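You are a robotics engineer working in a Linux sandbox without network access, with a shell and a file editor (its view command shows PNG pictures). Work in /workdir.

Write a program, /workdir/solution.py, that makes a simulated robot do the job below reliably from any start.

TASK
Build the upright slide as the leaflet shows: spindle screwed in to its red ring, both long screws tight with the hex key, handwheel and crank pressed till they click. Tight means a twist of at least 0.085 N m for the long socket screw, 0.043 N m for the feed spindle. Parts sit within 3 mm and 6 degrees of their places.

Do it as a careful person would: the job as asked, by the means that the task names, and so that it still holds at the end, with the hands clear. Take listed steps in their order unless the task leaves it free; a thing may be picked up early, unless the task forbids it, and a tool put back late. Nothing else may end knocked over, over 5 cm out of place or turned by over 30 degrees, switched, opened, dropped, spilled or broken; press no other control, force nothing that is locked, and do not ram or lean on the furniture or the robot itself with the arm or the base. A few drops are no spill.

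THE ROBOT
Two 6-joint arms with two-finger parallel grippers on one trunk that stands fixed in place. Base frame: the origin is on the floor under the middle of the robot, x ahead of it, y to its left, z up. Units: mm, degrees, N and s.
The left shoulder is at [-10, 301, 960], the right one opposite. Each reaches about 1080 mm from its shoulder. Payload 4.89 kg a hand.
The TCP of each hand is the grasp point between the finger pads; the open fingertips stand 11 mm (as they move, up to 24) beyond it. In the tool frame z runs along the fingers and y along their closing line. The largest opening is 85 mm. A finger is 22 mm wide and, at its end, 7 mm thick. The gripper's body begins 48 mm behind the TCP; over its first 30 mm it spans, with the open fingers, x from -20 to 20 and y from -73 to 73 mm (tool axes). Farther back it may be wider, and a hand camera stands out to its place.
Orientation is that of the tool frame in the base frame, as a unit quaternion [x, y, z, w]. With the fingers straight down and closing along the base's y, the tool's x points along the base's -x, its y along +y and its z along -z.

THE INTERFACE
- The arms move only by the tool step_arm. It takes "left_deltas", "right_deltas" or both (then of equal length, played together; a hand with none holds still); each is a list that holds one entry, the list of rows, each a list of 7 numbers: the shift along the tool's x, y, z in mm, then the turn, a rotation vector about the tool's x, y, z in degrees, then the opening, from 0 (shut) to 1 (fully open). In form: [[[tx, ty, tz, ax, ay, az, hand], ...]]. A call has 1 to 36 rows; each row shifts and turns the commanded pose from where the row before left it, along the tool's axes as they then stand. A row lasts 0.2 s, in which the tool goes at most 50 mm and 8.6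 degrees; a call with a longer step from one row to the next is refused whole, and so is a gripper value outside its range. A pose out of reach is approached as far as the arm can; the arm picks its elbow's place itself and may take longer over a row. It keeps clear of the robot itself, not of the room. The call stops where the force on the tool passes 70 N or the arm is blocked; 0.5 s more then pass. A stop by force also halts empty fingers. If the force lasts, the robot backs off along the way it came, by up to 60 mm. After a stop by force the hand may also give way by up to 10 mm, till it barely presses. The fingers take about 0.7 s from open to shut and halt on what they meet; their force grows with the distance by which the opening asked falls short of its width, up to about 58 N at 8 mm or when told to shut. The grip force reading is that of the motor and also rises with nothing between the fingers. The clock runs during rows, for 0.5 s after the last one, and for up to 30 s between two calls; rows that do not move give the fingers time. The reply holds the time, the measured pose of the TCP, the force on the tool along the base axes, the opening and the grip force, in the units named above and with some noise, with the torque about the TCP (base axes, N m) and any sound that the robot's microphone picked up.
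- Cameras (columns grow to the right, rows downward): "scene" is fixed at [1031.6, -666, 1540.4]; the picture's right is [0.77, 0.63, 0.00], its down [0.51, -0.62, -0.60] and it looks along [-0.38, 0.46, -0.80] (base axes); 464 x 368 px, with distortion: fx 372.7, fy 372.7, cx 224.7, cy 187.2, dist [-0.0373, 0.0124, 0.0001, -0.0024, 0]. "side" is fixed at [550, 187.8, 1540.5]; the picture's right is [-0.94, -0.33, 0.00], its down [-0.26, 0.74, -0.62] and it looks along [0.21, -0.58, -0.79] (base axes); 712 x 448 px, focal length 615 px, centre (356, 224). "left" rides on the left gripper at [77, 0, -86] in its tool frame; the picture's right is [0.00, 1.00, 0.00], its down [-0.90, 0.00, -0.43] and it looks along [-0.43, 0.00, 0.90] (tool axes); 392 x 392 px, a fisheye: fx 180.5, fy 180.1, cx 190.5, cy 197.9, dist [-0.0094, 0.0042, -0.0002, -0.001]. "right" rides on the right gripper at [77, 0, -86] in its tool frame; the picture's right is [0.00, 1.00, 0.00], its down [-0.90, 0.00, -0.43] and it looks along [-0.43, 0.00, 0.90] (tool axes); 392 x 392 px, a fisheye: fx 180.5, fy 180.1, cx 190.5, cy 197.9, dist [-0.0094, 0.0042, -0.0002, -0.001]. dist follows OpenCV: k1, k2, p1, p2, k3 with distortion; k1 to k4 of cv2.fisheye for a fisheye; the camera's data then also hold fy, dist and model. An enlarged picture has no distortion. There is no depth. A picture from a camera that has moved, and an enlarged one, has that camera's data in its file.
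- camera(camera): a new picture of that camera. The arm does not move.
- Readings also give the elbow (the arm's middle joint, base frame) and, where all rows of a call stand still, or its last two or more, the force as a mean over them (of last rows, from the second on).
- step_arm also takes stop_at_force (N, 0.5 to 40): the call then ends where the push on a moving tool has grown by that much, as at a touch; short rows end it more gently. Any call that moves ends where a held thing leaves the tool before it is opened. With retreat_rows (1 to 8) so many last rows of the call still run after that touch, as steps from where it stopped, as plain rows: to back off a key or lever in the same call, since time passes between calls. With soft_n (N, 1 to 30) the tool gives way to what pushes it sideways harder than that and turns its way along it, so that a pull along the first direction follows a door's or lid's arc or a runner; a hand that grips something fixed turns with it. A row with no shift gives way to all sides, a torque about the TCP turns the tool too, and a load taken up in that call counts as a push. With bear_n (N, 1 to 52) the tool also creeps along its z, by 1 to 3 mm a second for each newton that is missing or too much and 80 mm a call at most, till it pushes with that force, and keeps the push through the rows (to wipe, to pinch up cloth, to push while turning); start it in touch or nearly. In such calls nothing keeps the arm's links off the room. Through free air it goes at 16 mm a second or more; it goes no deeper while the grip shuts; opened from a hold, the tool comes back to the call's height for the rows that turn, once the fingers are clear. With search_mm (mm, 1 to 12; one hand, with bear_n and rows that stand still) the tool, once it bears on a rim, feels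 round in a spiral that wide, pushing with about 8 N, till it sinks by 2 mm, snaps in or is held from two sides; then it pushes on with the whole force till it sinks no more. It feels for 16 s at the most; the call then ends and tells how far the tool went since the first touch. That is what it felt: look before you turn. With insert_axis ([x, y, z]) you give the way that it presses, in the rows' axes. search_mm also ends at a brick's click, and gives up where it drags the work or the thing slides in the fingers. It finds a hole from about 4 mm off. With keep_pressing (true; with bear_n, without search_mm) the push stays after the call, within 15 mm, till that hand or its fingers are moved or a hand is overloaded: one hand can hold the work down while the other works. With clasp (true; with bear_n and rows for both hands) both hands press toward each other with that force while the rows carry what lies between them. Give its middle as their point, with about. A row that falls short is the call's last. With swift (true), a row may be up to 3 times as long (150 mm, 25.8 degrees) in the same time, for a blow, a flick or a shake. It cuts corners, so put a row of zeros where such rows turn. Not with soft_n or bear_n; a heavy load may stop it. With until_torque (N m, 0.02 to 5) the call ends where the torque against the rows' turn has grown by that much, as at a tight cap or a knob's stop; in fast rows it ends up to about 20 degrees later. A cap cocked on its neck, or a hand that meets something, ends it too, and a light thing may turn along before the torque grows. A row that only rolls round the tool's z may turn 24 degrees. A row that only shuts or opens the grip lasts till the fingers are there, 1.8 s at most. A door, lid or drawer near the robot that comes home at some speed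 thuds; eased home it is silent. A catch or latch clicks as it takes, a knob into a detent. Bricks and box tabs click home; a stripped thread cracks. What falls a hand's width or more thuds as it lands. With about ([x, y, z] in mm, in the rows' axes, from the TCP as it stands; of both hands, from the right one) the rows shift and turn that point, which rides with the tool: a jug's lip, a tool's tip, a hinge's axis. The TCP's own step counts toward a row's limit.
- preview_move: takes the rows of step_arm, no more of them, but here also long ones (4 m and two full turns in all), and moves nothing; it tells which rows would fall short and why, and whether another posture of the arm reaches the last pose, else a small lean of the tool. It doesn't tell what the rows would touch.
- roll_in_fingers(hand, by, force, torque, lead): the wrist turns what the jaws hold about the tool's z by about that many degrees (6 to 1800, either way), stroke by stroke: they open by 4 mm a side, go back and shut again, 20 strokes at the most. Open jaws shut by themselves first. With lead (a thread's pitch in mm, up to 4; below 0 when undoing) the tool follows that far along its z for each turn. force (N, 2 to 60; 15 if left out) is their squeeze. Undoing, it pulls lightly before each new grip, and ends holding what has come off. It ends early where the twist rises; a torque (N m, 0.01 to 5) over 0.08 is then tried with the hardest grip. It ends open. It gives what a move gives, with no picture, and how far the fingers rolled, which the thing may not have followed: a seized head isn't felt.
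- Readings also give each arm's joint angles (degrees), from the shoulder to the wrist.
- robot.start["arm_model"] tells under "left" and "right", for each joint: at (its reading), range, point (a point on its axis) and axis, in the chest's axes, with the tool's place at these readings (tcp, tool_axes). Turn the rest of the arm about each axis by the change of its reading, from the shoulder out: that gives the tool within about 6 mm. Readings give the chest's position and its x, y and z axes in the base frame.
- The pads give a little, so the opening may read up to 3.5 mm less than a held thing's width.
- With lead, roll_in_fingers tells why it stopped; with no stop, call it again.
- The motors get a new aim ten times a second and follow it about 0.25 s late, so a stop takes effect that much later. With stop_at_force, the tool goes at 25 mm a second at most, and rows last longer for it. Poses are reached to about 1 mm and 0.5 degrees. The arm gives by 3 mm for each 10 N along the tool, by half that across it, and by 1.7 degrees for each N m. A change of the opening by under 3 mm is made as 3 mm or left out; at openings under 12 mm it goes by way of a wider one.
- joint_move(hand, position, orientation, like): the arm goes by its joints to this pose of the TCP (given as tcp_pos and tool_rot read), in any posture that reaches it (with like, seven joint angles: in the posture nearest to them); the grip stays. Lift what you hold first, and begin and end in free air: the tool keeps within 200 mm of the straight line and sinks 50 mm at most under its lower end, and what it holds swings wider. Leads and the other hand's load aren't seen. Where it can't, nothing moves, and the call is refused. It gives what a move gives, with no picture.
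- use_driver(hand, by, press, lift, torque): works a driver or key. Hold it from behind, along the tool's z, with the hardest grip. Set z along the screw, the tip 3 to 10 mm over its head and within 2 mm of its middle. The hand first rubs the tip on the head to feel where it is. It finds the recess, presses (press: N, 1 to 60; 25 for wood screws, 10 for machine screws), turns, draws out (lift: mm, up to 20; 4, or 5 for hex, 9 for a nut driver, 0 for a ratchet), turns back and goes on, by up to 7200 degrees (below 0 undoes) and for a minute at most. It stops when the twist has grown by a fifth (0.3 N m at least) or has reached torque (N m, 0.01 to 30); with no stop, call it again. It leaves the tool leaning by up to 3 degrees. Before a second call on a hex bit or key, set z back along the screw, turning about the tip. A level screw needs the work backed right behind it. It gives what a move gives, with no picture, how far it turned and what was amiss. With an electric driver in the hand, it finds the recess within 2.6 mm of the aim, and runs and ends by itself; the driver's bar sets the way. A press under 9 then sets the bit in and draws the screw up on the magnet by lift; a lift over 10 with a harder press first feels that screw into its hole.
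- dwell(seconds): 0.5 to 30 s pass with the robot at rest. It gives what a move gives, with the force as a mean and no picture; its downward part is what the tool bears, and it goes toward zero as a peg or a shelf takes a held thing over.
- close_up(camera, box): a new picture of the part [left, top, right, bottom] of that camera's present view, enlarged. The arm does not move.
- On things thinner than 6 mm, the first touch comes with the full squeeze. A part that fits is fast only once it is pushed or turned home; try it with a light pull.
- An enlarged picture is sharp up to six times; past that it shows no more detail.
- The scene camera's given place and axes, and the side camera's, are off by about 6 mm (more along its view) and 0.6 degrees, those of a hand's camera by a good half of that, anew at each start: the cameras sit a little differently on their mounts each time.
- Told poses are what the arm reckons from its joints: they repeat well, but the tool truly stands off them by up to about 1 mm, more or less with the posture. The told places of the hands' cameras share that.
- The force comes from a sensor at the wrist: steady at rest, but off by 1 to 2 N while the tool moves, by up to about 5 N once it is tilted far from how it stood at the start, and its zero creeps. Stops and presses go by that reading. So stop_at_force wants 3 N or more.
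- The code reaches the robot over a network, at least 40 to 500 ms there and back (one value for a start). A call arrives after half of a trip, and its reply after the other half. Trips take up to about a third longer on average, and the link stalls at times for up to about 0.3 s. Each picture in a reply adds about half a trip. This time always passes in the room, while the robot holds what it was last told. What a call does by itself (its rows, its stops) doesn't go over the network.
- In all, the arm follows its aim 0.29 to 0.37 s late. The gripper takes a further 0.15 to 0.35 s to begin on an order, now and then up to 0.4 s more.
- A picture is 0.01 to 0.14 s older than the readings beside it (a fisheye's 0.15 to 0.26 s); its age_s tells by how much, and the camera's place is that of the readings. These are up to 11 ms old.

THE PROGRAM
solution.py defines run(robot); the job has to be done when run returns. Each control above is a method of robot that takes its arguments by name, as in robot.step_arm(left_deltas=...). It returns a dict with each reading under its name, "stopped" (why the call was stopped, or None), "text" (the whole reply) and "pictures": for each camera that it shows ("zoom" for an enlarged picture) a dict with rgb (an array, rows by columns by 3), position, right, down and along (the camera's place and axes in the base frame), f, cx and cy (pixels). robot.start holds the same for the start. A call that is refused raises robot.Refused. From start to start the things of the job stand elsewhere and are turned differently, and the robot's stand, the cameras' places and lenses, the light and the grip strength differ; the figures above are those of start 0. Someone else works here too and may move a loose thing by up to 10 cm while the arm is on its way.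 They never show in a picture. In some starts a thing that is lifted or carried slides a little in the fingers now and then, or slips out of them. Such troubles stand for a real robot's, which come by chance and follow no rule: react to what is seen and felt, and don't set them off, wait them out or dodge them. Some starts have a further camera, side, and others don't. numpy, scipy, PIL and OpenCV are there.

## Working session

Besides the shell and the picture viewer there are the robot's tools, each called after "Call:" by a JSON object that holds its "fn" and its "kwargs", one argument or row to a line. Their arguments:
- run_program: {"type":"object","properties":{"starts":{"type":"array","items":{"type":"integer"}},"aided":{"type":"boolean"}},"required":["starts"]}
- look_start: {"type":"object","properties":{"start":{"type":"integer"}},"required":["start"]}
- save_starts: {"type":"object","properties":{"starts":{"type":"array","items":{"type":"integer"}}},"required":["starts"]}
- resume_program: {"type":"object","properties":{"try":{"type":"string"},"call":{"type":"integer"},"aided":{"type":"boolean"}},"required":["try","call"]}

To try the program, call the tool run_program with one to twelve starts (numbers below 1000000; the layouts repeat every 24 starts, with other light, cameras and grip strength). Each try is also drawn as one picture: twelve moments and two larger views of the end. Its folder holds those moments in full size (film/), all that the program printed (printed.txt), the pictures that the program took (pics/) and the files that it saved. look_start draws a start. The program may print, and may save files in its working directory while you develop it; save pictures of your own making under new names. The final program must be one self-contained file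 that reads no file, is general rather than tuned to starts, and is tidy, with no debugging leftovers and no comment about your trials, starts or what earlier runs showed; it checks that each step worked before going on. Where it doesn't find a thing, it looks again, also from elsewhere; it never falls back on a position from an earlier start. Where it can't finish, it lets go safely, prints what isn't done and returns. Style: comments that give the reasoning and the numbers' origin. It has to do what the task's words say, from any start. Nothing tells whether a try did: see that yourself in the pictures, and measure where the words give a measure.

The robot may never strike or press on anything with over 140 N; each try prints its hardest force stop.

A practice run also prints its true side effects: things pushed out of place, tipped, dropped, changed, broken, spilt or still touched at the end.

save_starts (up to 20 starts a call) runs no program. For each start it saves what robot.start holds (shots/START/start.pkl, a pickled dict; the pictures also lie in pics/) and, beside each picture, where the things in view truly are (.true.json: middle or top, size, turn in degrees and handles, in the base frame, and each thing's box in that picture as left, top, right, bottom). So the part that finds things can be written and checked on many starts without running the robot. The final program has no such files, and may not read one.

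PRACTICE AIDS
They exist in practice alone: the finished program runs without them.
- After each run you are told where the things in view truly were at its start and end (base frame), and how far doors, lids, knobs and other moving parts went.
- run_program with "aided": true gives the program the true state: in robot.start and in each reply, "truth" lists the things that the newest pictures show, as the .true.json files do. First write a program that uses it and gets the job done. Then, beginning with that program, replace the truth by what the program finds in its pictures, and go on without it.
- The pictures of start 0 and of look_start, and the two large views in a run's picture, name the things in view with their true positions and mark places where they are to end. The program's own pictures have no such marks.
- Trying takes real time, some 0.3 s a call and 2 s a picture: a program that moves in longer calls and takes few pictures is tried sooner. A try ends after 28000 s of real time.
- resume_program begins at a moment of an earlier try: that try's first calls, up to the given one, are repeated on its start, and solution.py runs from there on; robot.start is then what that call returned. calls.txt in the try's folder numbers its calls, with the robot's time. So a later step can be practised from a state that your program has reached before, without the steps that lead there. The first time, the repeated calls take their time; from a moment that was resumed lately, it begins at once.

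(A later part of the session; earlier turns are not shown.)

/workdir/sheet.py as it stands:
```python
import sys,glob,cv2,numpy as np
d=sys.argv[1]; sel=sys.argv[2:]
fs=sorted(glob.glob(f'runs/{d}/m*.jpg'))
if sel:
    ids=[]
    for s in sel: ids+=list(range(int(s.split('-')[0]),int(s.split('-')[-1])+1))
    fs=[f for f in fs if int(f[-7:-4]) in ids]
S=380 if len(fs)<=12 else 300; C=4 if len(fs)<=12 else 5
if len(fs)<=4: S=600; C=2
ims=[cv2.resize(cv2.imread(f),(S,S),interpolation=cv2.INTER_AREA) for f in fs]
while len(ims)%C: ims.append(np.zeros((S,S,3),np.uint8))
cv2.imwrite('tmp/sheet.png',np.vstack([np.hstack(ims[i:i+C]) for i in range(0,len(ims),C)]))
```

```bash
cd /workdir; cat tmp/mock.txt | cut -c1-330; cut -c1-200 runs/024_start0/log.txt | grep -v " look \|fit_racks" | sed -n 1,110p
```

```text
0 | >>The upright slide is built. | 395 calls 78 pics 1164s cpu 16
1 | relocate table 15 | >>The upright slide is built. | 412 calls 80 pics 1195s cpu 13
2 | relocate crank 15 | >>The upright slide is built. | 410 calls 80 pics 1206s cpu 15
3 | >>The upright slide is built. | 436 calls 85 pics 1255s cpu 17
4 | relocate buffer ring 25 | >>The upright slide is built. | 420 calls 80 pics 1216s cpu 14
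5 | relocate thrust ring 25 | relocate crank 0 | >>The upright slide is built. | 430 calls 82 pics 1221s cpu 15
6 | relocate collar 15 | >>The upright slide is built. | 422 calls 80 pics 1232s cpu 21
7 | relocate foot 0 | >>  setback: no clear way for the arm | >>  setback: no clear way for the arm | >>  setback: no clear way for the arm | >>  setback: no clear way for the arm | >>  setback: no clear way for the arm | >>  setback: no clear way for the arm | >>Not done: fitting the head plate; putting a screw in; putting a sc
8 | relocate buffer ring 45 | relocate table 15 | >>  setback: no room to put the key in place | >>  setback: no room to put the key in place | >>  setback: no room to put the key in place | >>  setback: no room to put the key in place | >>  setback: no room to put the key in place | >>  setback: no room to put the key in place 
9 | >>  setback: no better place for the foot | >>  setback: no better place for the foot | >>  setback: no better place for the foot | >>  setback: no better place for the foot | >>  setback: no better place for the foot | >>  setback: no better place for the foot | >>Not done: setting out the foot; fitting a column; fitting a 
10 | relocate crank 0 | >>The upright slide is built. | 410 calls 80 pics 1175s cpu 16
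11 | relocate foot 0 | relocate buffer ring 25 | relocate head plate 0 | >>  setback: no room to put the key in place | >>  setback: no room to put the key in place | >>  setback: no room to put the key in place | >>  setback: no room to put the key in place | >>  setback: no room to put the key in place | >>  setback: no room t
12 | relocate foot 0 | relocate buffer ring 45 | >>  setback: the thrust ring is out of reach | >>  setback: the thrust ring is out of reach | >>  setback: the thrust ring is out of reach | >>  setback: the thrust ring is out of reach | >>  setback: the thrust ring is out of reach | >>  setback: the thrust ring is out of reach |
13 | >>The upright slide is built. | 399 calls 78 pics 1167s cpu 14
14 | >>The upright slide is built. | 392 calls 78 pics 1155s cpu 12
15 | relocate foot 0 | relocate crank 55 | >>The upright slide is built. | 460 calls 86 pics 1321s cpu 19
16 | relocate crank 0 | >>The upright slide is built. | 415 calls 80 pics 1188s cpu 13
17 | >>  setback: no clear way for the arm | >>  setback: no clear way for the arm | >>  setback: no clear way for the arm | >>  setback: no clear way for the arm | >>  setback: no clear way for the arm | >>  setback: no clear way for the arm | >>Not done: putting a screw in; putting a screw in; tightening a screw; tightening a 
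18 | relocate table 45 | relocate head plate 25 | >>  setback: no clear way for the arm | >>  setback: no clear way for the arm | >>  setback: no clear way for the arm | >>  setback: no clear way for the arm | >>  setback: no clear way for the arm | >>  setback: no clear way for the arm | >>Not done: fitting the head plate; putt
19 | relocate head plate 25 | relocate crank 25 | >>The upright slide is built. | 429 calls 82 pics 1243s cpu 15
20 | >>The upright slide is built. | 393 calls 78 pics 1156s cpu 13
21 | relocate foot 0 | relocate crank 0 | >>The upright slide is built. | 470 calls 89 pics 1311s cpu 20
22 | relocate crank 0 | >>The upright slide is built. | 410 calls 80 pics 1185s cpu 14
23 | >>  setback: no clear way for the arm | >>  setback: no clear way for the arm | >>  setback: no clear way for the arm | >>  setback: no clear way for the arm | >>  setback: no clear way for the arm | >>  setback: no clear way for the arm | >>Not done: fitting the head plate; putting a screw in; putting a screw in; tightenin
[  36.3| 20] calibrate (array([ 0.97, -1.33, -7.23]), array([-0.17, -0.2 ,  0.  ]), np.float64(738.6892148736391)) cpu 0.1
[  43.1| 23] touch 0.7107851263608609 cpu 0.0
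[  44.0| 24] calibrate (array([ 0.93, -1.11, -8.08]), array([-0.22, -0.17, -0.02]), np.float64(739.3647797246821)) cpu 0.1
[  44.0| 24] attempt ('=======', 'find_bench', [], True) cpu 3.3
[  63.2| 37] survey [('foot', [835.0, -300.0, 750.0]), ('table', [632.0, -77.0, 760.0]), ('handwheel', [709.0, -440.0, 747.0]), ('head plate', [703.0, -364.0, 747.0]), ('collar', [652.0, -507.0, 745.0
[  76.0| 39]   match3 inspect foot q0.99 [-0.23  0.06  0.05] [ 834.81 -299.79  739.36] truth slide foot [ 1.19 -0.21  0.64] tilt 0
[  80.0| 41] read_label -122.5696598874411 cpu 0.1
[  80.0| 41] attempt ('=======', 'ready_foot', [], True) cpu 11.0
[  82.1| 43]   match4 inspect column q0.88 [0.05 0.05] [ 684.67 -189.87  743.36] truth guide column [ 0.29 -0.09  0.64] tilt 0
[  90.8| 47]     step_arm {'stop_at_force': 6} [685.0, -190.2, 847.3] F [0.2, 0.3, 0.2] T [-0.05, 0.03, 0.02] w 28.1 
[  94.5| 49] pick ('column', '[ 684.76 -189.96  847.49] z[-0.  0. -1.] yaw 20', 28, 'w', 13.3, 'hold', '[ -0.11   0.   103.94] z[ 0.    0.01 -1.  ] yaw -70') cpu 0.0
[  99.8| 53]   match5 track_foot foot q1.00 [ 0.07 -0.15 -0.28] [ 834.66 -300.07  739.36] truth slide foot [1.34 0.07 0.64] tilt 0
[ 101.8| 55]   match6 aim face q0.91 [ 0.27 -0.11] [ 847.82 -279.94  761.36] 
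[ 104.9| 58]   match7 measure_hold column q0.85 [-0.12 -0.37  0.07 -0.45 -0.04] [ 848.58 -280.19  773.6 ] truth guide column [0.31 0.1  0.4 ] tilt 0
[ 104.9| 58]   match8 measure_hold column q0.86 [-0.12 -0.36 -0.09  0.03 -0.66] [ 848.35 -280.19  774.23] truth guide column [ 0.68  0.12 -0.23] tilt 0
[ 104.9| 58] measure_hold (True, '[ -0.44  -0.18 103.9 ] z[ 0.  0. -1.] yaw -70') cpu 0.4
[ 115.2| 63]     step_arm {'stop_at_force': 8, 'soft_n': 3} [847.7, -279.8, 854.8] F [-0.1, 0.3, 5.3] T [-0.06, 0.14, -0.01] w 13.3 
[ 116.5| 64] lower_onto RAISED the column does not go home
[ 116.5| 64] ##   setback: the column does not go home
[ 119.3| 67]   match9 track_foot foot q1.00 [ 0.05  0.01 -0.03] [ 834.66 -300.1   739.36] truth slide foot [1.34 0.1  0.64] tilt 0
[ 121.2| 69]   match10 aim face q0.92 [ 0.38 -0.06] [ 847.93 -279.9   761.36] 
[ 124.2| 72]   match11 measure_hold column q0.87 [-0.08 -0.05 -0.04 -0.09 -0.02] [ 848.98 -280.01  773.83] truth guide column [ 0.25 -0.06  1.18] tilt 0
[ 124.2| 72]   match12 measure_hold column q0.88 [-0.09 -0.05 -0.25  0.42 -0.56] [ 848.8  -280.02  774.38] truth guide column [ 0.61 -0.03  0.63] tilt 0
[ 124.2| 72] measure_hold (True, '[ -0.6   -0.09 103.88] z[ 0.  0. -1.] yaw -70') cpu 0.4
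[ 134.6| 77]     step_arm {'stop_at_force': 8, 'soft_n': 3} [847.2, -280.2, 854.8] F [-0.9, 0.0, 7.4] T [0.0, 0.18, 0.01] w 13.3 
[ 135.7| 78] lower_onto RAISED the column does not go home
[ 135.7| 78] ##   setback: the column does not go home
[ 138.5| 81]   match13 track_foot foot q1.00 [ 0.04 -0.18 -0.04] [ 834.48 -300.14  739.36] truth slide foot [1.52 0.14 0.64] tilt 0
[ 140.4| 83]   match14 aim face q0.91 [ 0.5  -0.04] [ 847.85 -279.92  761.36] 
[ 143.6| 86]   match15 measure_hold column q0.86 [-0.06 -0.02 -0.08  0.07 -0.01] [ 847.52 -279.2   773.23] truth guide column [ 0.43 -0.5   0.77] tilt 0
[ 143.6| 86]   match16 measure_hold column q0.85 [-0.06 -0.02 -0.22  0.47 -0.52] [ 847.34 -279.21  773.74] truth guide column [ 0.74 -0.49  0.26] tilt 0
[ 143.6| 86] measure_hold (True, '[ -0.66  -0.02 103.87] z[ 0.  0. -1.] yaw -70') cpu 0.5
[ 154.1| 91]     step_arm {'stop_at_force': 8, 'soft_n': 3} [847.1, -279.4, 854.9] F [1.1, -0.1, 0.9] T [-0.03, 0.07, -0.01] w 13.3 stopped in row 11 (right hand): the force on the tool changed by as 
[ 154.1| 91] lower_onto ('miss', array([ 0.33,  0.34, -0.33])) cpu 0.5
[ 156.9| 93] attempt ('=======', 'fit', [('column', -24.0)], True) cpu 4.0
[ 159.0| 95]   match17 inspect column q0.86 [0.04 0.01] [ 729.67 -189.85  743.36] truth guide column [ 0.32 -0.12  0.64] tilt 0
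[ 167.2| 99]     step_arm {'stop_at_force': 6} [729.3, -189.6, 847.2] F [0.4, 0.2, 0.3] T [-0.06, 0.05, 0.01] w 28.4 
[ 170.9|101] pick ('column', '[ 729.69 -189.92  847.49] z[-0.  0. -1.] yaw 0', 28, 'w', 13.9, 'hold', '[ -0.58   0.   103.83] z[ 0.  0. -1.] yaw -90') cpu 0.0
[ 176.3|105]   match18 track_foot foot q0.99 [-0.03  0.28  0.12] [ 834.76 -300.02  739.36] truth slide foot [1.24 0.02 0.64] tilt 0
[ 178.2|107]   match19 aim face q0.88 [0.39 0.03] [ 822.27 -320.24  761.36] 
[ 181.4|110]   match20 measure_hold column q0.80 [ 0.1  -0.21  0.16 -0.61 -0.05] [ 823.39 -320.91  773.42] truth guide column [-0.42 -0.2   0.58] tilt 0
[ 181.4|110]   match21 measure_hold column q0.80 [ 0.11 -0.18 -0.06  0.08 -0.92] [ 823.05 -320.88  774.29] truth guide column [ 0.11 -0.24 -0.29] tilt 0
[ 181.4|110] measure_hold (True, '[ -0.94  -0.37 103.78] z[-0.    0.01 -1.  ] yaw -90') cpu 0.5
[ 191.8|115]     step_arm {'stop_at_force': 8, 'soft_n': 3} [821.8, -320.1, 854.8] F [-0.3, -0.1, 1.1] T [-0.03, 0.08, 0.02] w 13.9 stopped in row 11 (right hand): the force on the tool changed by as 
[ 191.8|115] lower_onto ('miss', array([ 0.46,  0.15, -0.35])) cpu 0.5
[ 194.4|117] attempt ('=======', 'fit', [('column', 24.0)], True) cpu 1.8
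[ 199.2|121]   match22 inspect buffer ring q0.97 [ 0.32 -0.47] [ 835.9  -530.47  739.36] truth red buffer ring [ 0.1  -0.53  0.74] tilt 0
[ 208.7|126]     step_arm {'stop_at_force': 6} [835.9, -530.1, 763.3] F [0.9, 0.2, 0.5] T [-0.05, 0.13, 0.01] w 38.0 
[ 211.7|128] pick ('buffer ring', '[ 835.9  -530.47  763.3 ] z[ 0.  0. -1.] yaw -0', 38, 'w', 23.2, 'hold', '[-0.01  0.   24.04] z[-0.  0. -1.] yaw -0') cpu 0.0
[ 215.8|131]   match23 track_foot foot q0.98 [-0.   -0.07 -0.24] [ 834.68 -300.25  739.36] truth slide foot [1.32 0.25 0.64] tilt 0
[ 217.6|133]   match24 aim face q0.91 [0.43 0.35] [ 847.99 -279.64  851.36] 
[ 219.8|135]   match25 measure_hold buffer ring q0.84 [-0.01  0.15  0.27  0.25  0.04] [ 847.37 -279.8   863.43] truth red buffer ring [ 0.61 -0.22  0.67] tilt 0
[ 219.8|135]   match26 measure_hold buffer ring q0.83 [ 0.11  0.19 -0.77 -0.99  1.62] [ 848.54 -279.17  861.84] truth red buffer ring [-0.49 -0.83  2.26] tilt 0
[ 219.8|135] measure_hold (True, '[ 0.27  0.15 24.07] z[-0.01 -0.   -1.  ] yaw -0') cpu 0.6
[ 230.2|137]     step_arm {'stop_at_force': 8, 'soft_n': 3} [848.9, -279.4, 820.5] F [-0.6, 0.2, 0.3] T [-0.03, -0.06, 0.02] w 23.2 
[ 232.5|138]     step_arm {'stop_at_force': 8, 'soft_n': 3} [848.7, -279.2, 807.4] F [0.0, 0.6, 0.9] T [-0.1, 0.0, -0.01] w 23.2 
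[ 234.2|139] lower_onto RAISED the buffer ring does not go home
[ 234.2|139] ##   setback: the buffer ring does not go home
[ 236.0|141]   match27 track_foot foot q0.99 [-0.04  0.05  0.22] [ 834.73 -300.03  739.36] truth slide foot [1.27 0.03 0.64] tilt 0
[ 238.0|143]   match28 aim face q0.92 [ 0.2  -0.04] [ 847.83 -279.82  851.36] 
[ 240.2|145]   match29 measure_hold buffer ring q0.85 [-0.04 -0.01  0.11  0.02  0.03] [ 848.18 -280.31  863.7 ] truth red buffer ring [-0.2   0.33  0.4 ] tilt 1
[ 240.2|145]   match30 measure_hold buffer ring q0.85 [ 0.06  0.01 -1.18 -1.33  1.73] [ 849.45 -279.62  862.01] truth red buffer ring [-1.39 -0.33  2.09] tilt 1
[ 240.2|145] measure_hold (True, '[ 0.29  0.14 24.1 ] z[-0.01 -0.   -1.  ] yaw -0') cpu 0.5
[ 255.6|150]     step_arm {'stop_at_force': 8, 'soft_n': 3} [848.9, -279.9, 820.7] F [0.0, 0.3, 0.3] T [-0.05, -0.02, 0.0] w 23.2 
[ 257.9|151]     step_arm {'stop_at_force': 8, 'soft_n': 3} [848.7, -279.8, 807.6] F [-0.2, 0.2, 0.4] T [-0.05, -0.03, 0.02] w 23.2 
[ 259.6|152] lower_onto RAISED the buffer ring does not go home
[ 259.6|152] ##   setback: the buffer ring does not go home
[ 261.5|154]   match31 track_foot foot q0.99 [-0.02 -0.09  0.2 ] [ 834.65 -299.83  739.36] truth slide foot [ 1.35 -0.17  0.64] tilt 0
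[ 263.4|156]   match32 aim face q0.92 [ 0.35 -0.1 ] [ 847.89 -279.69  851.36] 
[ 265.5|158]   match33 measure_hold buffer ring q0.84 [-0.05  0.   -0.08 -0.    0.02] [ 848.17 -280.18  863.68] truth red buffer ring [0.84 0.18 0.42] tilt 1
[ 265.5|158]   match34 measure_hold buffer ring q0.84 [ 0.04 -0.01 -1.42 -1.38  1.77] [ 849.5  -279.51  861.95] truth red buffer ring [-0.41 -0.44  2.15] tilt 1
[ 265.5|158] measure_hold (True, '[ 0.28  0.15 24.12] z[-0.01 -0.   -1.  ] yaw -0') cpu 0.6
[ 281.0|163]     step_arm {'stop_at_force': 8, 'soft_n': 3} [848.6, -279.5, 821.6] F [-0.3, 0.4, 0.8] T [-0.08, -0.01, 0.01] w 23.2 
[ 283.4|164]     step_arm {'stop_at_force': 8, 'soft_n': 3} [848.5, -279.5, 808.5] F [0.4, -0.4, 0.6] T [0.06, 0.05, 0.03] w 23.2 
[ 283.4|164] lower_onto ('miss', array([ 0.56,  0.31, -0.99])) cpu 0.6
[ 286.5|166] attempt ('=======', 'fit', [('buffer ring', -24.0)], True) cpu 4.1
[ 291.2|170]   match35 inspect buffer ring q0.98 [ 0.54 -0.2 ] [ 664.59 -271.87  739.36] truth red buffer ring [ 0.41 -0.13  0.74] tilt 0
[ 300.4|175]     step_arm {'stop_at_force': 6} [665.0, -272.0, 762.8] F [0.2, 0.1, 0.3] T [-0.03, 0.03, 0.02] w 38.0 
[ 303.4|177] pick ('buffer ring', '[ 664.59 -271.87  763.3 ] z[ 0.  0. -1.] yaw 50', 38, 'w', 24.1, 'hold', '[ 0.2   0.   23.34] z[-0.  0. -1.] yaw 50') cpu 0.0
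[ 307.6|180]   match36 track_foot foot q0.99 [ 0.03  0.12 -0.06] [ 834.77 -299.89  739.36] truth slide foot [ 1.23 -0.11  0.64] tilt 0
[ 309.4|182]   match37 aim face q0.93 [ 0.53 -0.12] [ 822.41 -320.25  851.36] 
[ 311.6|184]   match38 measure_hold buffer ring q0.84 [ 0.05  0.19  0.23 -0.11  0.04] [ 822.15 -320.99  863.72] truth red buffer ring [-0.18 -0.02  1.38] tilt 0
[ 311.6|184]   match39 measure_hold buffer ring q0.83 [ 0.12  0.17 -0.67 -1.13  1.38] [ 823.18 -320.67  862.38] truth red buffer ring [-1.15 -0.32  2.72] tilt 0
[ 311.6|184] measure_hold (True, '[ 0.12  0.18 23.38] z[-0.01  0.   -1.  ] yaw 50') cpu 0.6
[ 327.1|189]     step_arm {'stop_at_force': 8, 'soft_n': 3} [822.9, -320.4, 820.3] F [-0.2, -0.4, 0.4] T [0.02, -0.02, 0.02] w 24.1 
[ 329.4|190]     step_arm {'stop_at_force': 8, 'soft_n': 3} [822.6, -319.7, 807.8] F [-0.1, -0.1, 1.1] T [-0.03, -0.01, 0.01] w 24.1 
[ 329.4|190] lower_onto ('miss', array([ 0.09,  0.89, -0.94])) cpu 0.6
[ 332.2|192] attempt ('=======', 'fit', [('buffer ring', 24.0)], True) cpu 1.9
[ 337.7|196]   match40 inspect table q0.97 [ 0.14  0.41 -0.15] [636.57 -76.98 739.36] truth slide table [0.43 0.01 0.64] tilt 0
[ 337.7|196]   match41 inspect face q0.82 [ 0.26  8.2  -0.1 ] [636.37 -77.   739.36] 
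[ 348.4|201]     step_arm {'stop_at_force': 6} [632.0, -76.7, 781.3] F [0.3, -0.8, 0.6] T [0.1, 0.02, 0.03] w 48.4 
[ 351.4|203] pick ('table', '[632.57 -77.01 781.27] z[-0.  0. -1.] yaw 90', 48, 'w', 33.9, 'hold', '[ 0.44 -4.   42.11] z[-0.    0.01 -1.  ] yaw -180') cpu 0.1
[ 357.2|207]   match42 track_foot foot q0.99 [-0.04 -0.09 -0.34] [ 834.68 -300.22  739.36] truth slide foot [1.32 0.22 0.64] tilt 0
[ 359.1|209]   match43 aim face q0.92 [0.53 0.19] [ 848.1  -279.79  851.36] 
[ 359.1|209]   match44 aim face q0.96 [0.76 0.32] [ 822.54 -320.14  851.36] 
[ 363.1|213]   match45 measure_hold table q0.94 [ 0.   -0.17 -0.02 -0.17 -0.04 -0.04] [ 835.82 -299.84  863.12] truth slide table [-0.41 -0.31  0.89] tilt 0
[ 363.1|213]   match46 measure_hold table q0.93 [-0.01 -0.18 -0.02 -0.15  0.02 -0.14] [ 835.78 -299.89  863.22] truth slide table [-0.38 -0.27  0.79] tilt 0
[ 363.1|213] measure_hold (True, '[ 0.32 -3.93 42.08] z[ 0.  0. -1.] yaw -180') cpu 0.4
[ 378.5|218]     step_arm {'stop_at_force': 8, 'soft_n': 3} [831.4, -297.6, 839.0] F [0.3, -0.3, -1.0] T [0.07, 0.02, 0.03] w 33.9 
[ 383.2|219]     step_arm {'stop_at_force': 8, 'soft_n': 3} [832.1, -297.2, 811.1] F [-0.8, -1.2, 5.9] T [0.14, 0.15, 0.03] w 33.9 
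[ 384.9|220] lower_onto RAISED the table does not go home
[ 384.9|220] ##   setback: the table does not go home
[ 387.0|222]   match47 track_foot foot q0.99 [ 0.05 -0.05 -0.06] [ 834.63 -300.29  739.36] truth slide foot [1.37 0.29 0.64] tilt 0
[ 389.1|224]   match48 aim face q0.92 [ 0.87 -0.45] [ 848.38 -280.48  851.36] 
[ 389.1|224]   match49 aim face q0.95 [ 1.05 -0.19] [ 822.8  -320.73  851.36] 
[ 393.3|228]   match50 measure_hold table q0.93 [-0.01 -0.14  0.01 -0.02 -0.   -0.03] [ 835.84 -300.64  863.93] truth slide table [-0.48 -0.5   1.06] tilt 0
[ 393.3|228]   match51 measure_hold table q0.93 [-0.01 -0.15  0.01 -0.    0.03 -0.08] [ 835.82 -300.67  863.99] truth slide table [-0.46 -0.47  1.01] tilt 0
[ 393.3|228] measure_hold (True, '[ 0.31 -3.86 42.06] z[ 0.  0. -1.] yaw -180') cpu 0.5
[ 405.2|231]     step_arm {'stop_at_force': 8, 'soft_n': 3} [832.3, -298.0, 838.7] F [0.1, 0.4, -1.8] T [-0.03, -0.02, 0.02] w 33.9 
[ 410.1|232]     step_arm {'stop_at_force': 8, 'soft_n': 3} [832.8, -298.2, 811.1] F [-0.4, 0.3, 1.1] T [-0.02, 0.01, 0.02] w 33.9 stopped in row 20 (right hand): the force on the tool changed by as m
```

```bash
cd /workdir && cut -c1-230 runs/024_start0/log.txt | grep -v " look \|fit_racks" | sed -n 111,140p; sed -n 232,275p runs/024_start0/calls.txt | cut -c1-120 | tr '\n' ';'
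```

```text
[ 410.1|232] lower_onto ('miss', array([ 0.26,  0.15, -0.33])) cpu 0.6
[ 413.0|234] attempt ('=======', 'fit', [('table', 0)], True) cpu 3.4
[ 416.6|237]   match52 inspect spindle q0.83 [-0.01  0.02] [ 774.67 -189.82  743.36] truth feed spindle [ 0.31 -0.18  0.14] tilt 0
[ 426.0|242]     step_arm {'stop_at_force': 6} [774.9, -189.2, 828.5] F [0.7, -0.1, -0.1] T [0.0, 0.08, 0.03] w 24.4 
[ 429.7|244] pick ('spindle', '[ 774.71 -189.81  828.51] z[-0. -0. -1.] yaw 80', 24, 'w', 9.9, 'hold', '[ 0.97  0.   85.13] z[-0. -0. -1.] yaw -10') cpu 0.1
[ 434.1|247]   match53 track_foot foot q0.99 [-0.02 -0.25  0.33] [ 834.38 -299.96  739.36] truth slide foot [ 1.62 -0.04  0.64] tilt 0
[ 436.3|249]   match54 aim face q0.90 [ 1.14 -0.8 ] [ 835.52 -300.76  811.36] 
[ 441.1|253]   match55 measure_hold spindle q0.88 [ 0.08  0.08  0.01  0.12 -0.01] [ 835.29 -301.51  823.08] truth feed spindle [ 0.63 -0.67  0.42] tilt 0
[ 441.1|253]   match56 measure_hold spindle q0.88 [ 0.09  0.07 -0.18  0.52 -0.54] [ 835.11 -301.53  823.61] truth feed spindle [ 0.94 -0.65 -0.11] tilt 0
[ 441.1|253] measure_hold (True, '[ 1.11 -0.02 85.12] z[-0.  0. -1.] yaw -10') cpu 0.5
[ 450.5|258]     step_arm {'stop_at_force': 8, 'soft_n': 3} [836.8, -299.9, 894.6] F [-1.1, 0.1, 7.5] T [-0.09, 0.11, 0.01] w 9.9 
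[ 451.5|259] lower_onto RAISED the spindle does not go home
[ 451.5|259] ##   setback: the spindle does not go home
[ 454.1|261]   match57 track_foot foot q0.34 [-0.1   2.9  -4.83] [ 837.28 -304.79  739.36] 
[ 471.5|273] ##   setback: the foot was not where it had been
[ 475.7|275]   match58 track_foot foot q0.94 [-0.1   0.18  0.18] [ 837.82 -298.69  739.36] truth slide foot [ 0.18 -0.31  0.64] tilt 0
[ 477.8|277]   match59 aim face q0.15 [-1.31 -2.37] [ 836.51 -301.06  811.36] 
[ 477.8|277] ##   setback: the seat is not to be seen
[ 479.9|279]   match60 track_foot foot q0.94 [-0.03 -0.3  -0.06] [ 837.52 -298.75  739.36] truth slide foot [ 0.48 -0.25  0.64] tilt 0
[ 482.0|281]   match61 aim face q0.15 [-0.68 -2.45] [ 836.84 -301.2   811.36] 
[ 482.0|281] ##   setback: the seat is not to be seen
[ 484.0|283]   match62 track_foot foot q0.94 [ 0.05 -0.01  0.16] [ 837.51 -298.59  739.36] truth slide foot [ 0.49 -0.41  0.64] tilt 0
[ 486.2|285]   match63 aim face q0.13 [-0.12 -0.9 ] [ 837.39 -299.49  811.36] 
[ 486.2|285] ##   setback: the seat is not to be seen
[ 488.3|287]   match64 track_foot foot q0.92 [ 0.25  0.23 -0.15] [ 837.74 -298.74  739.36] truth slide foot [ 0.26 -0.26  0.64] tilt 0
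[ 490.5|289]   match65 aim face q0.17 [-1.2  -2.54] [ 836.54 -301.29  811.36] 
[ 490.5|289] ##   setback: the seat is not to be seen
[ 490.5|289] attempt ('=======', 'bring', [('spindle', 0)], False) cpu 6.5
[ 490.5|289] ## Not done: starting the spindle; screwing the spindle in; fitting the thrust ring; fitting the head plate; putting a screw in; putting a screw in; tightening a screw; tightening a screw; putting the key back; fittin
232 410.1 s step_arm;233 411.6 s step_arm;234 413.0 s step_arm;235 414.3 s step_arm;236 416.6 s step_arm;237 416.7 s close_up;238 418.5 s step_arm;239 420.1 s step_arm;240 421.6 s step_arm;241 423.3 s step_arm;242 426.0 s step_arm;243 427.8 s step_arm;244 429.7 s step_arm;245 430.8 s step_arm;246 434.1 s step_arm;247 434.2 s close_up;248 436.3 s step_arm;249 436.3 s close_up;250 437.6 s step_arm;251 439.5 s step_arm;252 441.1 s step_arm;253 441.1 s close_up;254 443.3 s step_arm;255 445.0 s step_arm;256 446.8 s step_arm;257 448.5 s step_arm;258 450.5 s step_arm;259 451.5 s step_arm;260 454.1 s step_arm;261 454.2 s close_up;262 457.3 s step_arm;263 457.3 s close_up;264 460.4 s step_arm;265 460.5 s close_up;266 463.2 s step_arm;267 463.3 s close_up;268 465.8 s step_arm;269 465.9 s close_up;270 469.0 s step_arm;271 469.1 s close_up;272 471.5 s step_arm;273 471.6 s close_up;274 475.7 s step_arm;275 475.8 s close_up;
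```

View /workdir/runs/024_start0/film.png

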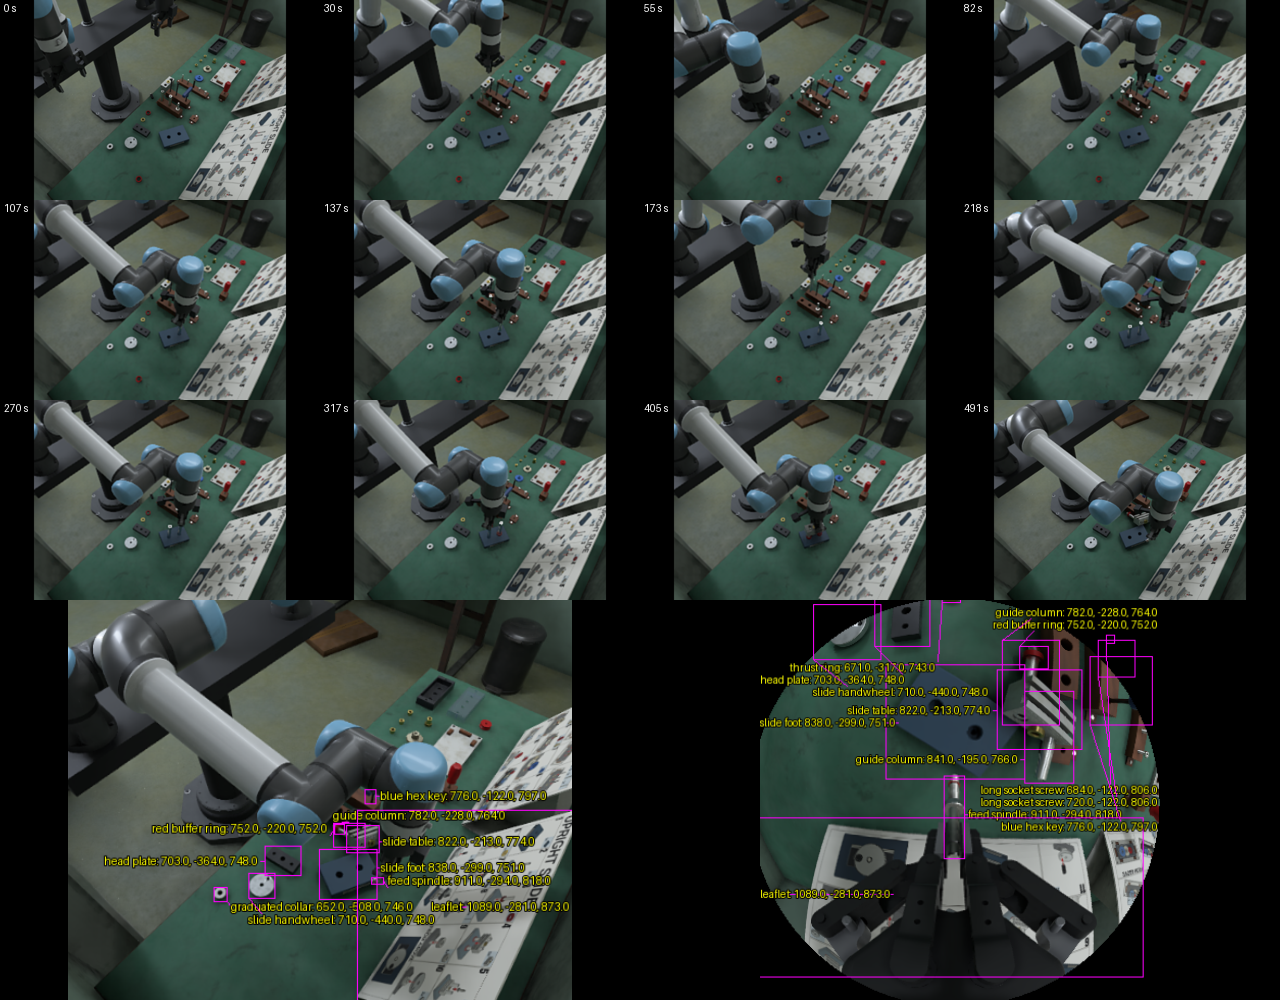

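```bash
cd /workdir && python3 sheet.py 024_start0 54 55 57 58; sed -n 255,262p runs/024_start0/calls.txt; ls runs/024_start0 | grep -v "^m[0-9]"; ls runs/024_start0/pics | tail -12
```

```text
255 445.0 s step_arm
256 446.8 s step_arm
257 448.5 s step_arm
258 450.5 s step_arm
259 451.5 s step_arm
260 454.1 s step_arm
261 454.2 s close_up
262 457.3 s step_arm
calls.txt
film
film.png
log.txt
pics
printed.txt
solution.py
320_zoom.json
320_zoom.png
322_zoom.json
322_zoom.png
324_zoom.json
324_zoom.png
326_zoom.json
326_zoom.png
328_zoom.json
328_zoom.png
330_zoom.json
330_zoom.png
```

View /workdir/tmp/sheet.png

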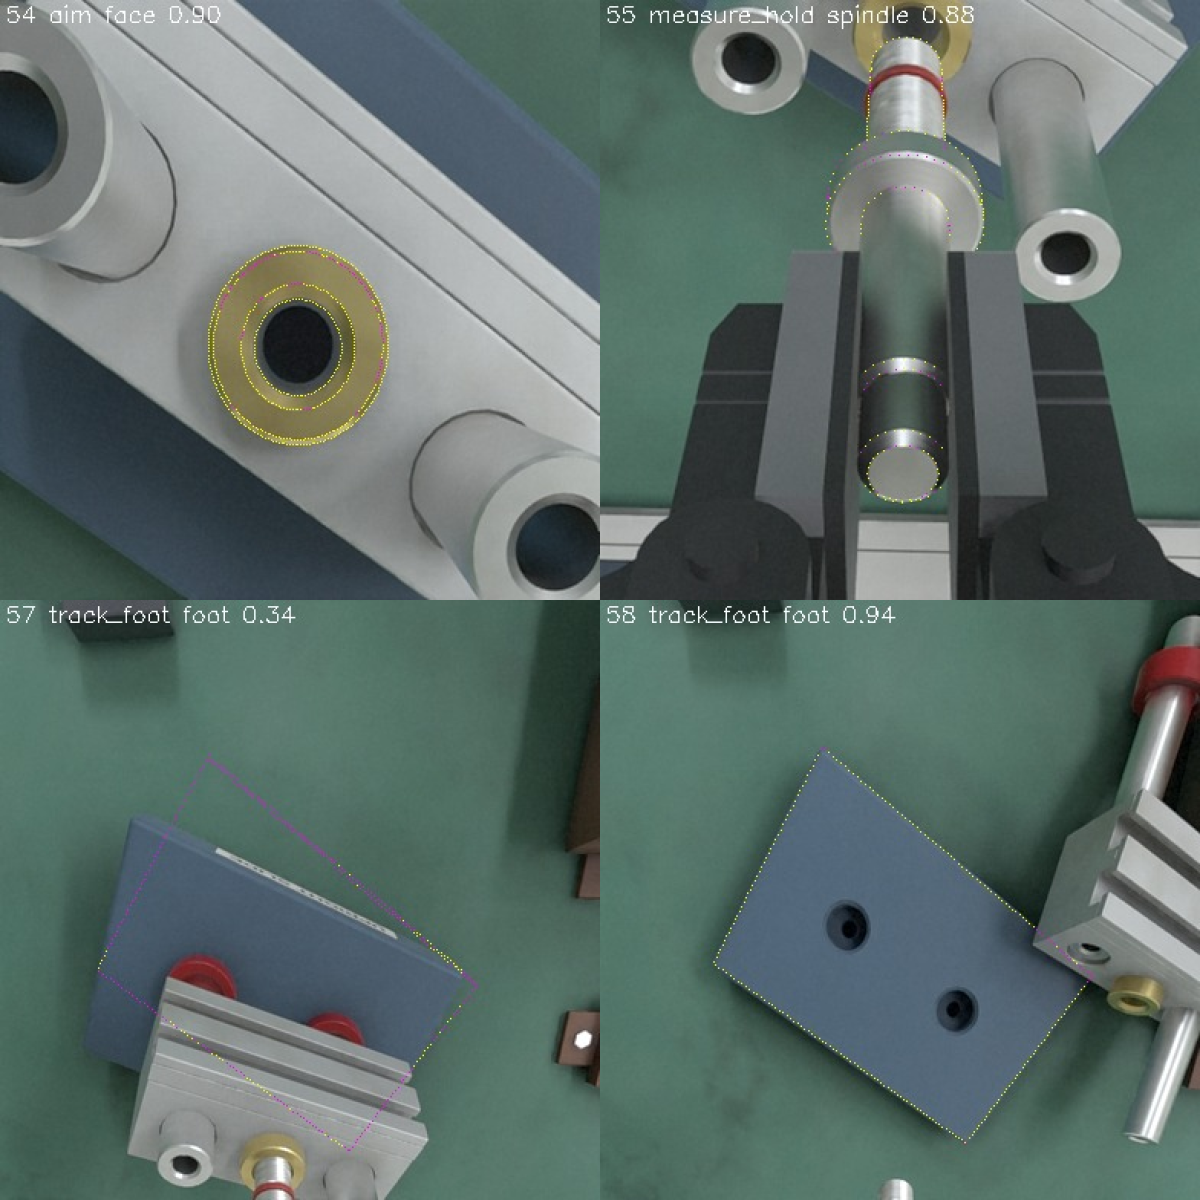

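```bash
cd /workdir && cut -c1-215 runs/024_start20/log.txt | grep -v " look \|fit_racks\|track_foot" | grep -A200 "fit', \[('table" | cut -c1-200 | head -75
```

```text
[ 484.6|249] attempt ('=======', 'fit', [('table', 0)], True) cpu 2.0
[ 488.9|252]   match55 inspect spindle q0.74 [0.19 0.43] [576.38 519.91 744.86] truth feed spindle [-0.7   0.23 -1.36] tilt 0
[ 502.2|258]     step_arm {'stop_at_force': 6} [577.0, 519.5, 829.8] F [0.5, 0.5, -0.3] T [-0.04, 0.06, 0.01] w 23.7 
[ 506.2|260] pick ('spindle', '[577.02 519.63 830.01] z[-0.01  0.   -1.  ] yaw 120', 24, 'w', 9.9, 'hold', '[ 0.    0.   84.94] z[-0. -0. -1.] yaw -15') cpu 0.1
[ 516.2|266]   match57 aim face q0.92 [ 0.49 -0.36] [776.01 396.58 812.86] 
[ 521.1|270]   match58 measure_hold spindle q0.89 [ 0.13  0.13  0.68 -0.41 -0.06] [776.43 396.16 824.92] truth feed spindle [-0.87 -0.28 -0.42] tilt 1
[ 521.1|270]   match59 measure_hold spindle q0.88 [ 0.13  0.13  0.36  0.26 -1.02] [776.15 396.14 825.88] truth feed spindle [-0.35 -0.24 -1.38] tilt 1
[ 521.1|270] measure_hold (True, '[ 0.41 -0.02 84.88] z[-0.01 -0.   -1.  ] yaw -15') cpu 0.5
[ 531.5|275]     step_arm {'stop_at_force': 8, 'soft_n': 3} [775.6, 396.7, 895.8] F [0.5, 1.1, 0.6] T [-0.1, 0.06, -0.01] w 9.9 stopped in row 6 (left hand): the force on the tool changed by as much
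[ 531.5|275] lower_onto ('miss', array([0.04, 0.09, 0.06])) cpu 0.6
[ 531.5|275] attempt ('=======', 'bring', [('spindle', 0)], True) cpu 2.5
[ 597.8|276]     roll_in_fingers {'by': 1800, 'force': 20, 'torque': 0.1, 'lead': 1.5} [775.7, 396.3, 891.8] F [0.6, 0.1, 0.0] T [-0.01, 0.07, 0.0] w 15.6  fingers rolled: 1050.0 strokes: 7
[ 660.6|277]     roll_in_fingers {'by': 1800, 'force': 20, 'torque': 0.1, 'lead': 1.5} [776.5, 396.1, 887.9] F [0.8, 0.0, 0.1] T [0.02, 0.1, -0.01] w 15.6  fingers rolled: 900.0 strokes: 6
[ 703.4|278]     roll_in_fingers {'by': 1800, 'force': 20, 'torque': 0.1, 'lead': 1.5} [776.8, 396.0, 886.6] F [0.9, -0.2, -0.2] T [0.05, 0.1, 0.0] w 15.6 the twist at the wrist rose to the torque ask
[ 711.4|282]     step_arm {'stop_at_force': 5} [775.1, 396.6, 910.1] F [1.1, 0.3, 1.1] T [-0.02, 0.13, -0.01] w 0.0 stopped in row 13 (left hand): the force on the tool changed by as muc
[ 711.4|282] touch 0.3387589567893201 cpu 0.0
[ 712.5|283] attempt ('=======', 'screw_in_spindle', [], True) cpu 0.3
[ 716.8|286]   match60 inspect thrust ring q0.99 [-0.03 -0.54] [535.87 644.2  740.86] truth thrust ring [ 0.13 -0.2  -1.36] tilt 0
[ 730.4|293]     step_arm {'stop_at_force': 6} [536.1, 644.2, 765.1] F [0.5, 0.2, -0.1] T [0.0, 0.05, 0.01] w 34.0 
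[ 733.7|295] pick ('thrust ring', '[535.87 644.2  764.95] z[ 0. -0. -1.] yaw -70', 34, 'w', 19.1, 'hold', '[ 0.1   0.   24.14] z[ 0. -0. -1.] yaw -70') cpu 0.1
[ 742.0|300]   match62 aim face q0.59 [ 0.22 -0.12] [775.93 396.58 886.86] 
[ 744.2|302]   match63 measure_hold thrust ring q0.84 [-0.04 -0.05 -0.01 -0.05  0.03] [776.62 396.69 898.53] truth thrust ring [-0.59 -0.68 -1.03] tilt 0
[ 744.2|302]   match64 measure_hold thrust ring q0.85 [-0.01 -0.06 -0.66 -0.52  0.67] [776.93 397.09 897.9 ] truth thrust ring [-0.88 -1.06 -0.4 ] tilt 0
[ 744.2|302] measure_hold (True, '[ 0.04 -0.05 24.17] z[ 0. -0. -1.] yaw -70') cpu 0.7
[ 759.7|307]     step_arm {'stop_at_force': 8, 'soft_n': 3} [776.2, 396.8, 869.2] F [0.7, 0.2, 1.3] T [0.05, 0.08, 0.01] w 19.1 stopped in row 31 (left hand): the force on the tool changed by as muc
[ 759.7|307] lower_onto ('miss', array([ 0.28,  0.05, -0.33])) cpu 0.7
[ 763.2|309] attempt ('=======', 'fit', [('thrust ring', 0)], True) cpu 2.1
[ 768.1|313]   match65 inspect head plate q0.94 [ 0.11  0.11 -0.13] [713.26 217.37 740.86] truth head plate [-0.26 -0.37 -0.86] tilt 0
[ 780.0|318]     step_arm {'stop_at_force': 6} [713.3, 217.6, 764.9] F [0.4, 0.3, -0.8] T [-0.01, 0.04, -0.01] w 46.0 
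[ 783.3|320] pick ('head plate', '[713.26 217.37 764.94] z[ 0. -0. -1.] yaw -35', 46, 'w', 32.0, 'hold', '[-0.23  0.   24.04] z[-0. -0. -1.] yaw -0') cpu 0.0
[ 792.8|326]   match67 aim face q0.57 [1.12 0.62] [776.83 397.11 886.86] 
[ 795.0|328]   match68 measure_hold head plate q0.85 [-0.34 -0.06 -0.15  0.22 -0.17  0.02] [776.67 396.69 899.04] truth head plate [-0.66 -0.74 -1.04] tilt 0
[ 795.0|328]   match69 measure_hold head plate q0.88 [-0.14  0.   -0.07 -0.5  -0.59  0.8 ] [776.84 397.19 898.26] truth head plate [-0.78 -1.15 -0.26] tilt 0
[ 795.0|328] measure_hold (True, '[-0.37 -0.14 24.06] z[-0.01 -0.   -1.  ] yaw -0') cpu 0.5
[ 809.6|333]     step_arm {'stop_at_force': 8, 'soft_n': 3} [776.3, 396.8, 873.1] F [0.2, 0.5, 0.1] T [-0.08, 0.06, -0.01] w 32.0 stopped in row 29 (left hand): the force on the tool changed by as muc
[ 809.6|333] lower_onto ('miss', array([-0.09,  0.  ,  0.18])) cpu 0.5
[ 812.7|335] attempt ('=======', 'fit', [('head plate', 0)], True) cpu 2.2
[ 817.2|338]   match70 inspect screw q0.92 [-0.29  0.51] [464.7  504.04 744.86] truth long socket screw [-1.25 -1.36 -0.86] tilt 2
[ 826.2|342]     step_arm {'stop_at_force': 6} [465.6, 504.4, 882.0] F [0.7, 0.2, -0.3] T [-0.01, 0.08, -0.01] w 23.7 
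[ 829.9|344] pick ('screw', '[465.93 504.74 882.  ] z[-0.01 -0.01 -1.  ] yaw 60', 24, 'w', 9.2, 'hold', '[ -0.72   0.   137.24] z[ 0.  0. -1.] yaw -75') cpu 0.0
[ 839.0|350]   match72 aim face q0.84 [ 0.72 -0.27] [786.89 418.03 864.86] 
[ 843.8|354]   match73 measure_hold screw q0.88 [-0.33 -0.11  1.16 -0.17 -0.  ] [785.27 416.9  877.48] truth long socket screw [-0.49 -0.66 -0.47] tilt 1
[ 843.8|354]   match74 measure_hold screw q0.88 [-0.12 -0.04 -2.24  0.12 -0.27] [791.17 420.47 877.8 ] truth long socket screw [-3.23 -2.35 -0.76] tilt 1
[ 843.8|354] measure_hold (True, '[  1.57   0.58 137.21] z[-0.02 -0.   -1.  ] yaw -75') cpu 0.4
[ 846.1|356]   match75 measure_hold screw q0.89 [-0.04 -0.01  0.12 -0.13  0.  ] [787.21 418.48 877.19] truth long socket screw [-1.08 -0.33 -1.19] tilt 0
[ 846.1|356]   match76 measure_hold screw q0.91 [-0.04 -0.01  0.26 -0.61  0.63] [787.39 418.59 876.57] truth long socket screw [-1.38 -0.53 -0.57] tilt 0
[ 846.1|356] measure_hold (True, '[  1.7    0.66 137.21] z[-0.02 -0.01 -1.  ] yaw -75') cpu 0.4
[ 862.3|361]     step_arm {'stop_at_force': 8, 'soft_n': 3} [786.2, 417.0, 946.8] F [1.0, 0.1, -1.2] T [0.01, 0.13, 0.0] w 9.2 
[ 870.3|362]     step_arm {'stop_at_force': 8, 'soft_n': 3} [788.2, 418.2, 889.4] F [2.4, 2.4, -1.0] T [-0.05, -0.03, -0.01] w 9.7 stopped in row 36 (left hand): the force on the tool changed by as mu
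[ 870.3|362] lower_onto ('miss', array([ 2.86,  1.07, -0.67])) cpu 1.0
[ 873.5|364] attempt ('=======', 'fit', [('screw', -24.0)], True) cpu 2.5
[ 876.6|366]   match77 inspect screw q0.93 [-0.35  0.44] [490.08 529.57 744.86] truth long socket screw [-1.56 -0.94 -0.86] tilt 2
[ 885.3|370]     step_arm {'stop_at_force': 6} [491.0, 530.5, 882.1] F [0.5, 0.2, -0.5] T [0.0, 0.06, 0.0] w 24.4 
[ 889.2|372] pick ('screw', '[491.13 530.4  882.  ] z[-0.01 -0.01 -1.  ] yaw 30', 24, 'w', 9.2, 'hold', '[ -0.52  -0.   137.14] z[ 0.  0. -1.] yaw -105') cpu 0.0
[ 898.1|378]   match79 aim face q0.93 [ 0.42 -0.1 ] [768.58 374.28 864.86] 
[ 903.2|382]   match80 measure_hold screw q0.88 [ 0.44 -0.08  1.16 -0.08 -0.  ] [767.44 372.12 877.58] truth long socket screw [-1.12 -0.2  -0.57] tilt 1
[ 903.2|382]   match81 measure_hold screw q0.89 [ 0.43 -0.09  1.33 -0.48  0.48] [767.47 372.14 877.1 ] truth long socket screw [-1.3  -0.32 -0.09] tilt 1
[ 903.2|382] measure_hold (True, '[  1.85  -1.01 137.12] z[-0.02  0.01 -1.  ] yaw -105') cpu 0.4
[ 905.4|384]   match82 measure_hold screw q0.88 [-0.02  0.05 -0.14  0.18  0.  ] [767.71 374.73 876.46] truth long socket screw [ 0.09 -0.63 -0.46] tilt 0
[ 905.4|384]   match83 measure_hold screw q0.89 [-0.04  0.03  0.18 -0.57  0.56] [767.76 374.78 875.92] truth long socket screw [-0.25 -0.87  0.09] tilt 0
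[ 905.4|384] measure_hold (True, '[  1.74  -0.92 137.13] z[-0.01  0.01 -1.  ] yaw -105') cpu 0.4
[ 921.6|389]     step_arm {'stop_at_force': 8, 'soft_n': 3} [769.6, 374.7, 947.8] F [1.1, 0.0, -0.8] T [0.03, 0.13, 0.01] w 9.7 
[ 929.7|390]     step_arm {'stop_at_force': 8, 'soft_n': 3} [768.3, 374.5, 889.5] F [-4.5, -5.2, 0.5] T [-0.09, 0.25, 0.01] w 9.7 
[ 931.3|391]     step_arm {'stop_at_force': 8, 'soft_n': 3} [768.3, 374.4, 889.5] F [0.8, -0.2, 0.2] T [0.0, 0.16, 0.0] w 9.7 stopped in row 3 (left hand): the force on the tool changed by as much
[ 931.3|391] lower_onto ('miss', array([-0.87,  1.05, -0.5 ])) cpu 1.0
[ 934.4|393] attempt ('=======', 'fit', [('screw', 24.0)], True) cpu 2.3
[ 941.6|397]   match84 inspect key q0.90 [-0.23 -0.01  0.25] [528.86 568.57 744.86] truth blue hex key [-0.1  -0.58 -0.86] tilt 0
[ 951.8|401]     step_arm {'stop_at_force': 6} [529.5, 568.6, 853.6] F [1.0, 0.3, -0.7] T [-0.02, 0.13, 0.01] w 30.4 
[ 955.7|403] pick ('key', '[529.34 568.58 852.91] z[-0. -0. -1.] yaw -45', 30, 'w', 16.1, 'hold', '[  0.08  -0.   108.74] z[ 0. -0. -1.] yaw -180') cpu 0.0
[ 964.5|409]   match86 aim face q0.84 [-0.18  0.28] [788.28 418.04 876.86] 
[ 968.0|412]   match87 measure_hold key q0.67 [-0.26 -0.07  0.4   2.18  0.37  0.04] [784.31 417.32 886.69] truth blue hex key [ 1.6   0.41 -0.65] tilt 0
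[ 968.0|412]   match88 measure_hold key q0.55 [-0.11  0.06  0.23  2.22 -0.82  3.02] [785.49 417.23 883.72] truth blue hex key [0.41 0.37 2.33] tilt 0
[ 968.0|412] measure_hold (True, '[  4.13   0.52 108.71] z[-0.04 -0.01 -1.  ] yaw 180') cpu 0.3
[ 970.3|414]   match89 measure_hold key q0.63 [ 0.23 -0.15  0.21  2.73  0.39  0.02] [783.94 417.06 887.05] truth blue hex key [ 3.97  0.49 -1.  ] tilt 3
[ 970.3|414]   match90 measure_hold key q0.56 [ 0.08 -0.16 -0.1  -0.9  -2.37  3.06] [792.76 419.03 884.09] truth blue hex key [-1.6  -0.63  1.93] tilt 3
```

```bash
cd /workdir && python3 sheet.py 024_start20 55 62 67 68 72 73 84 86 87 89 91 63
```

```text
(no output)
```

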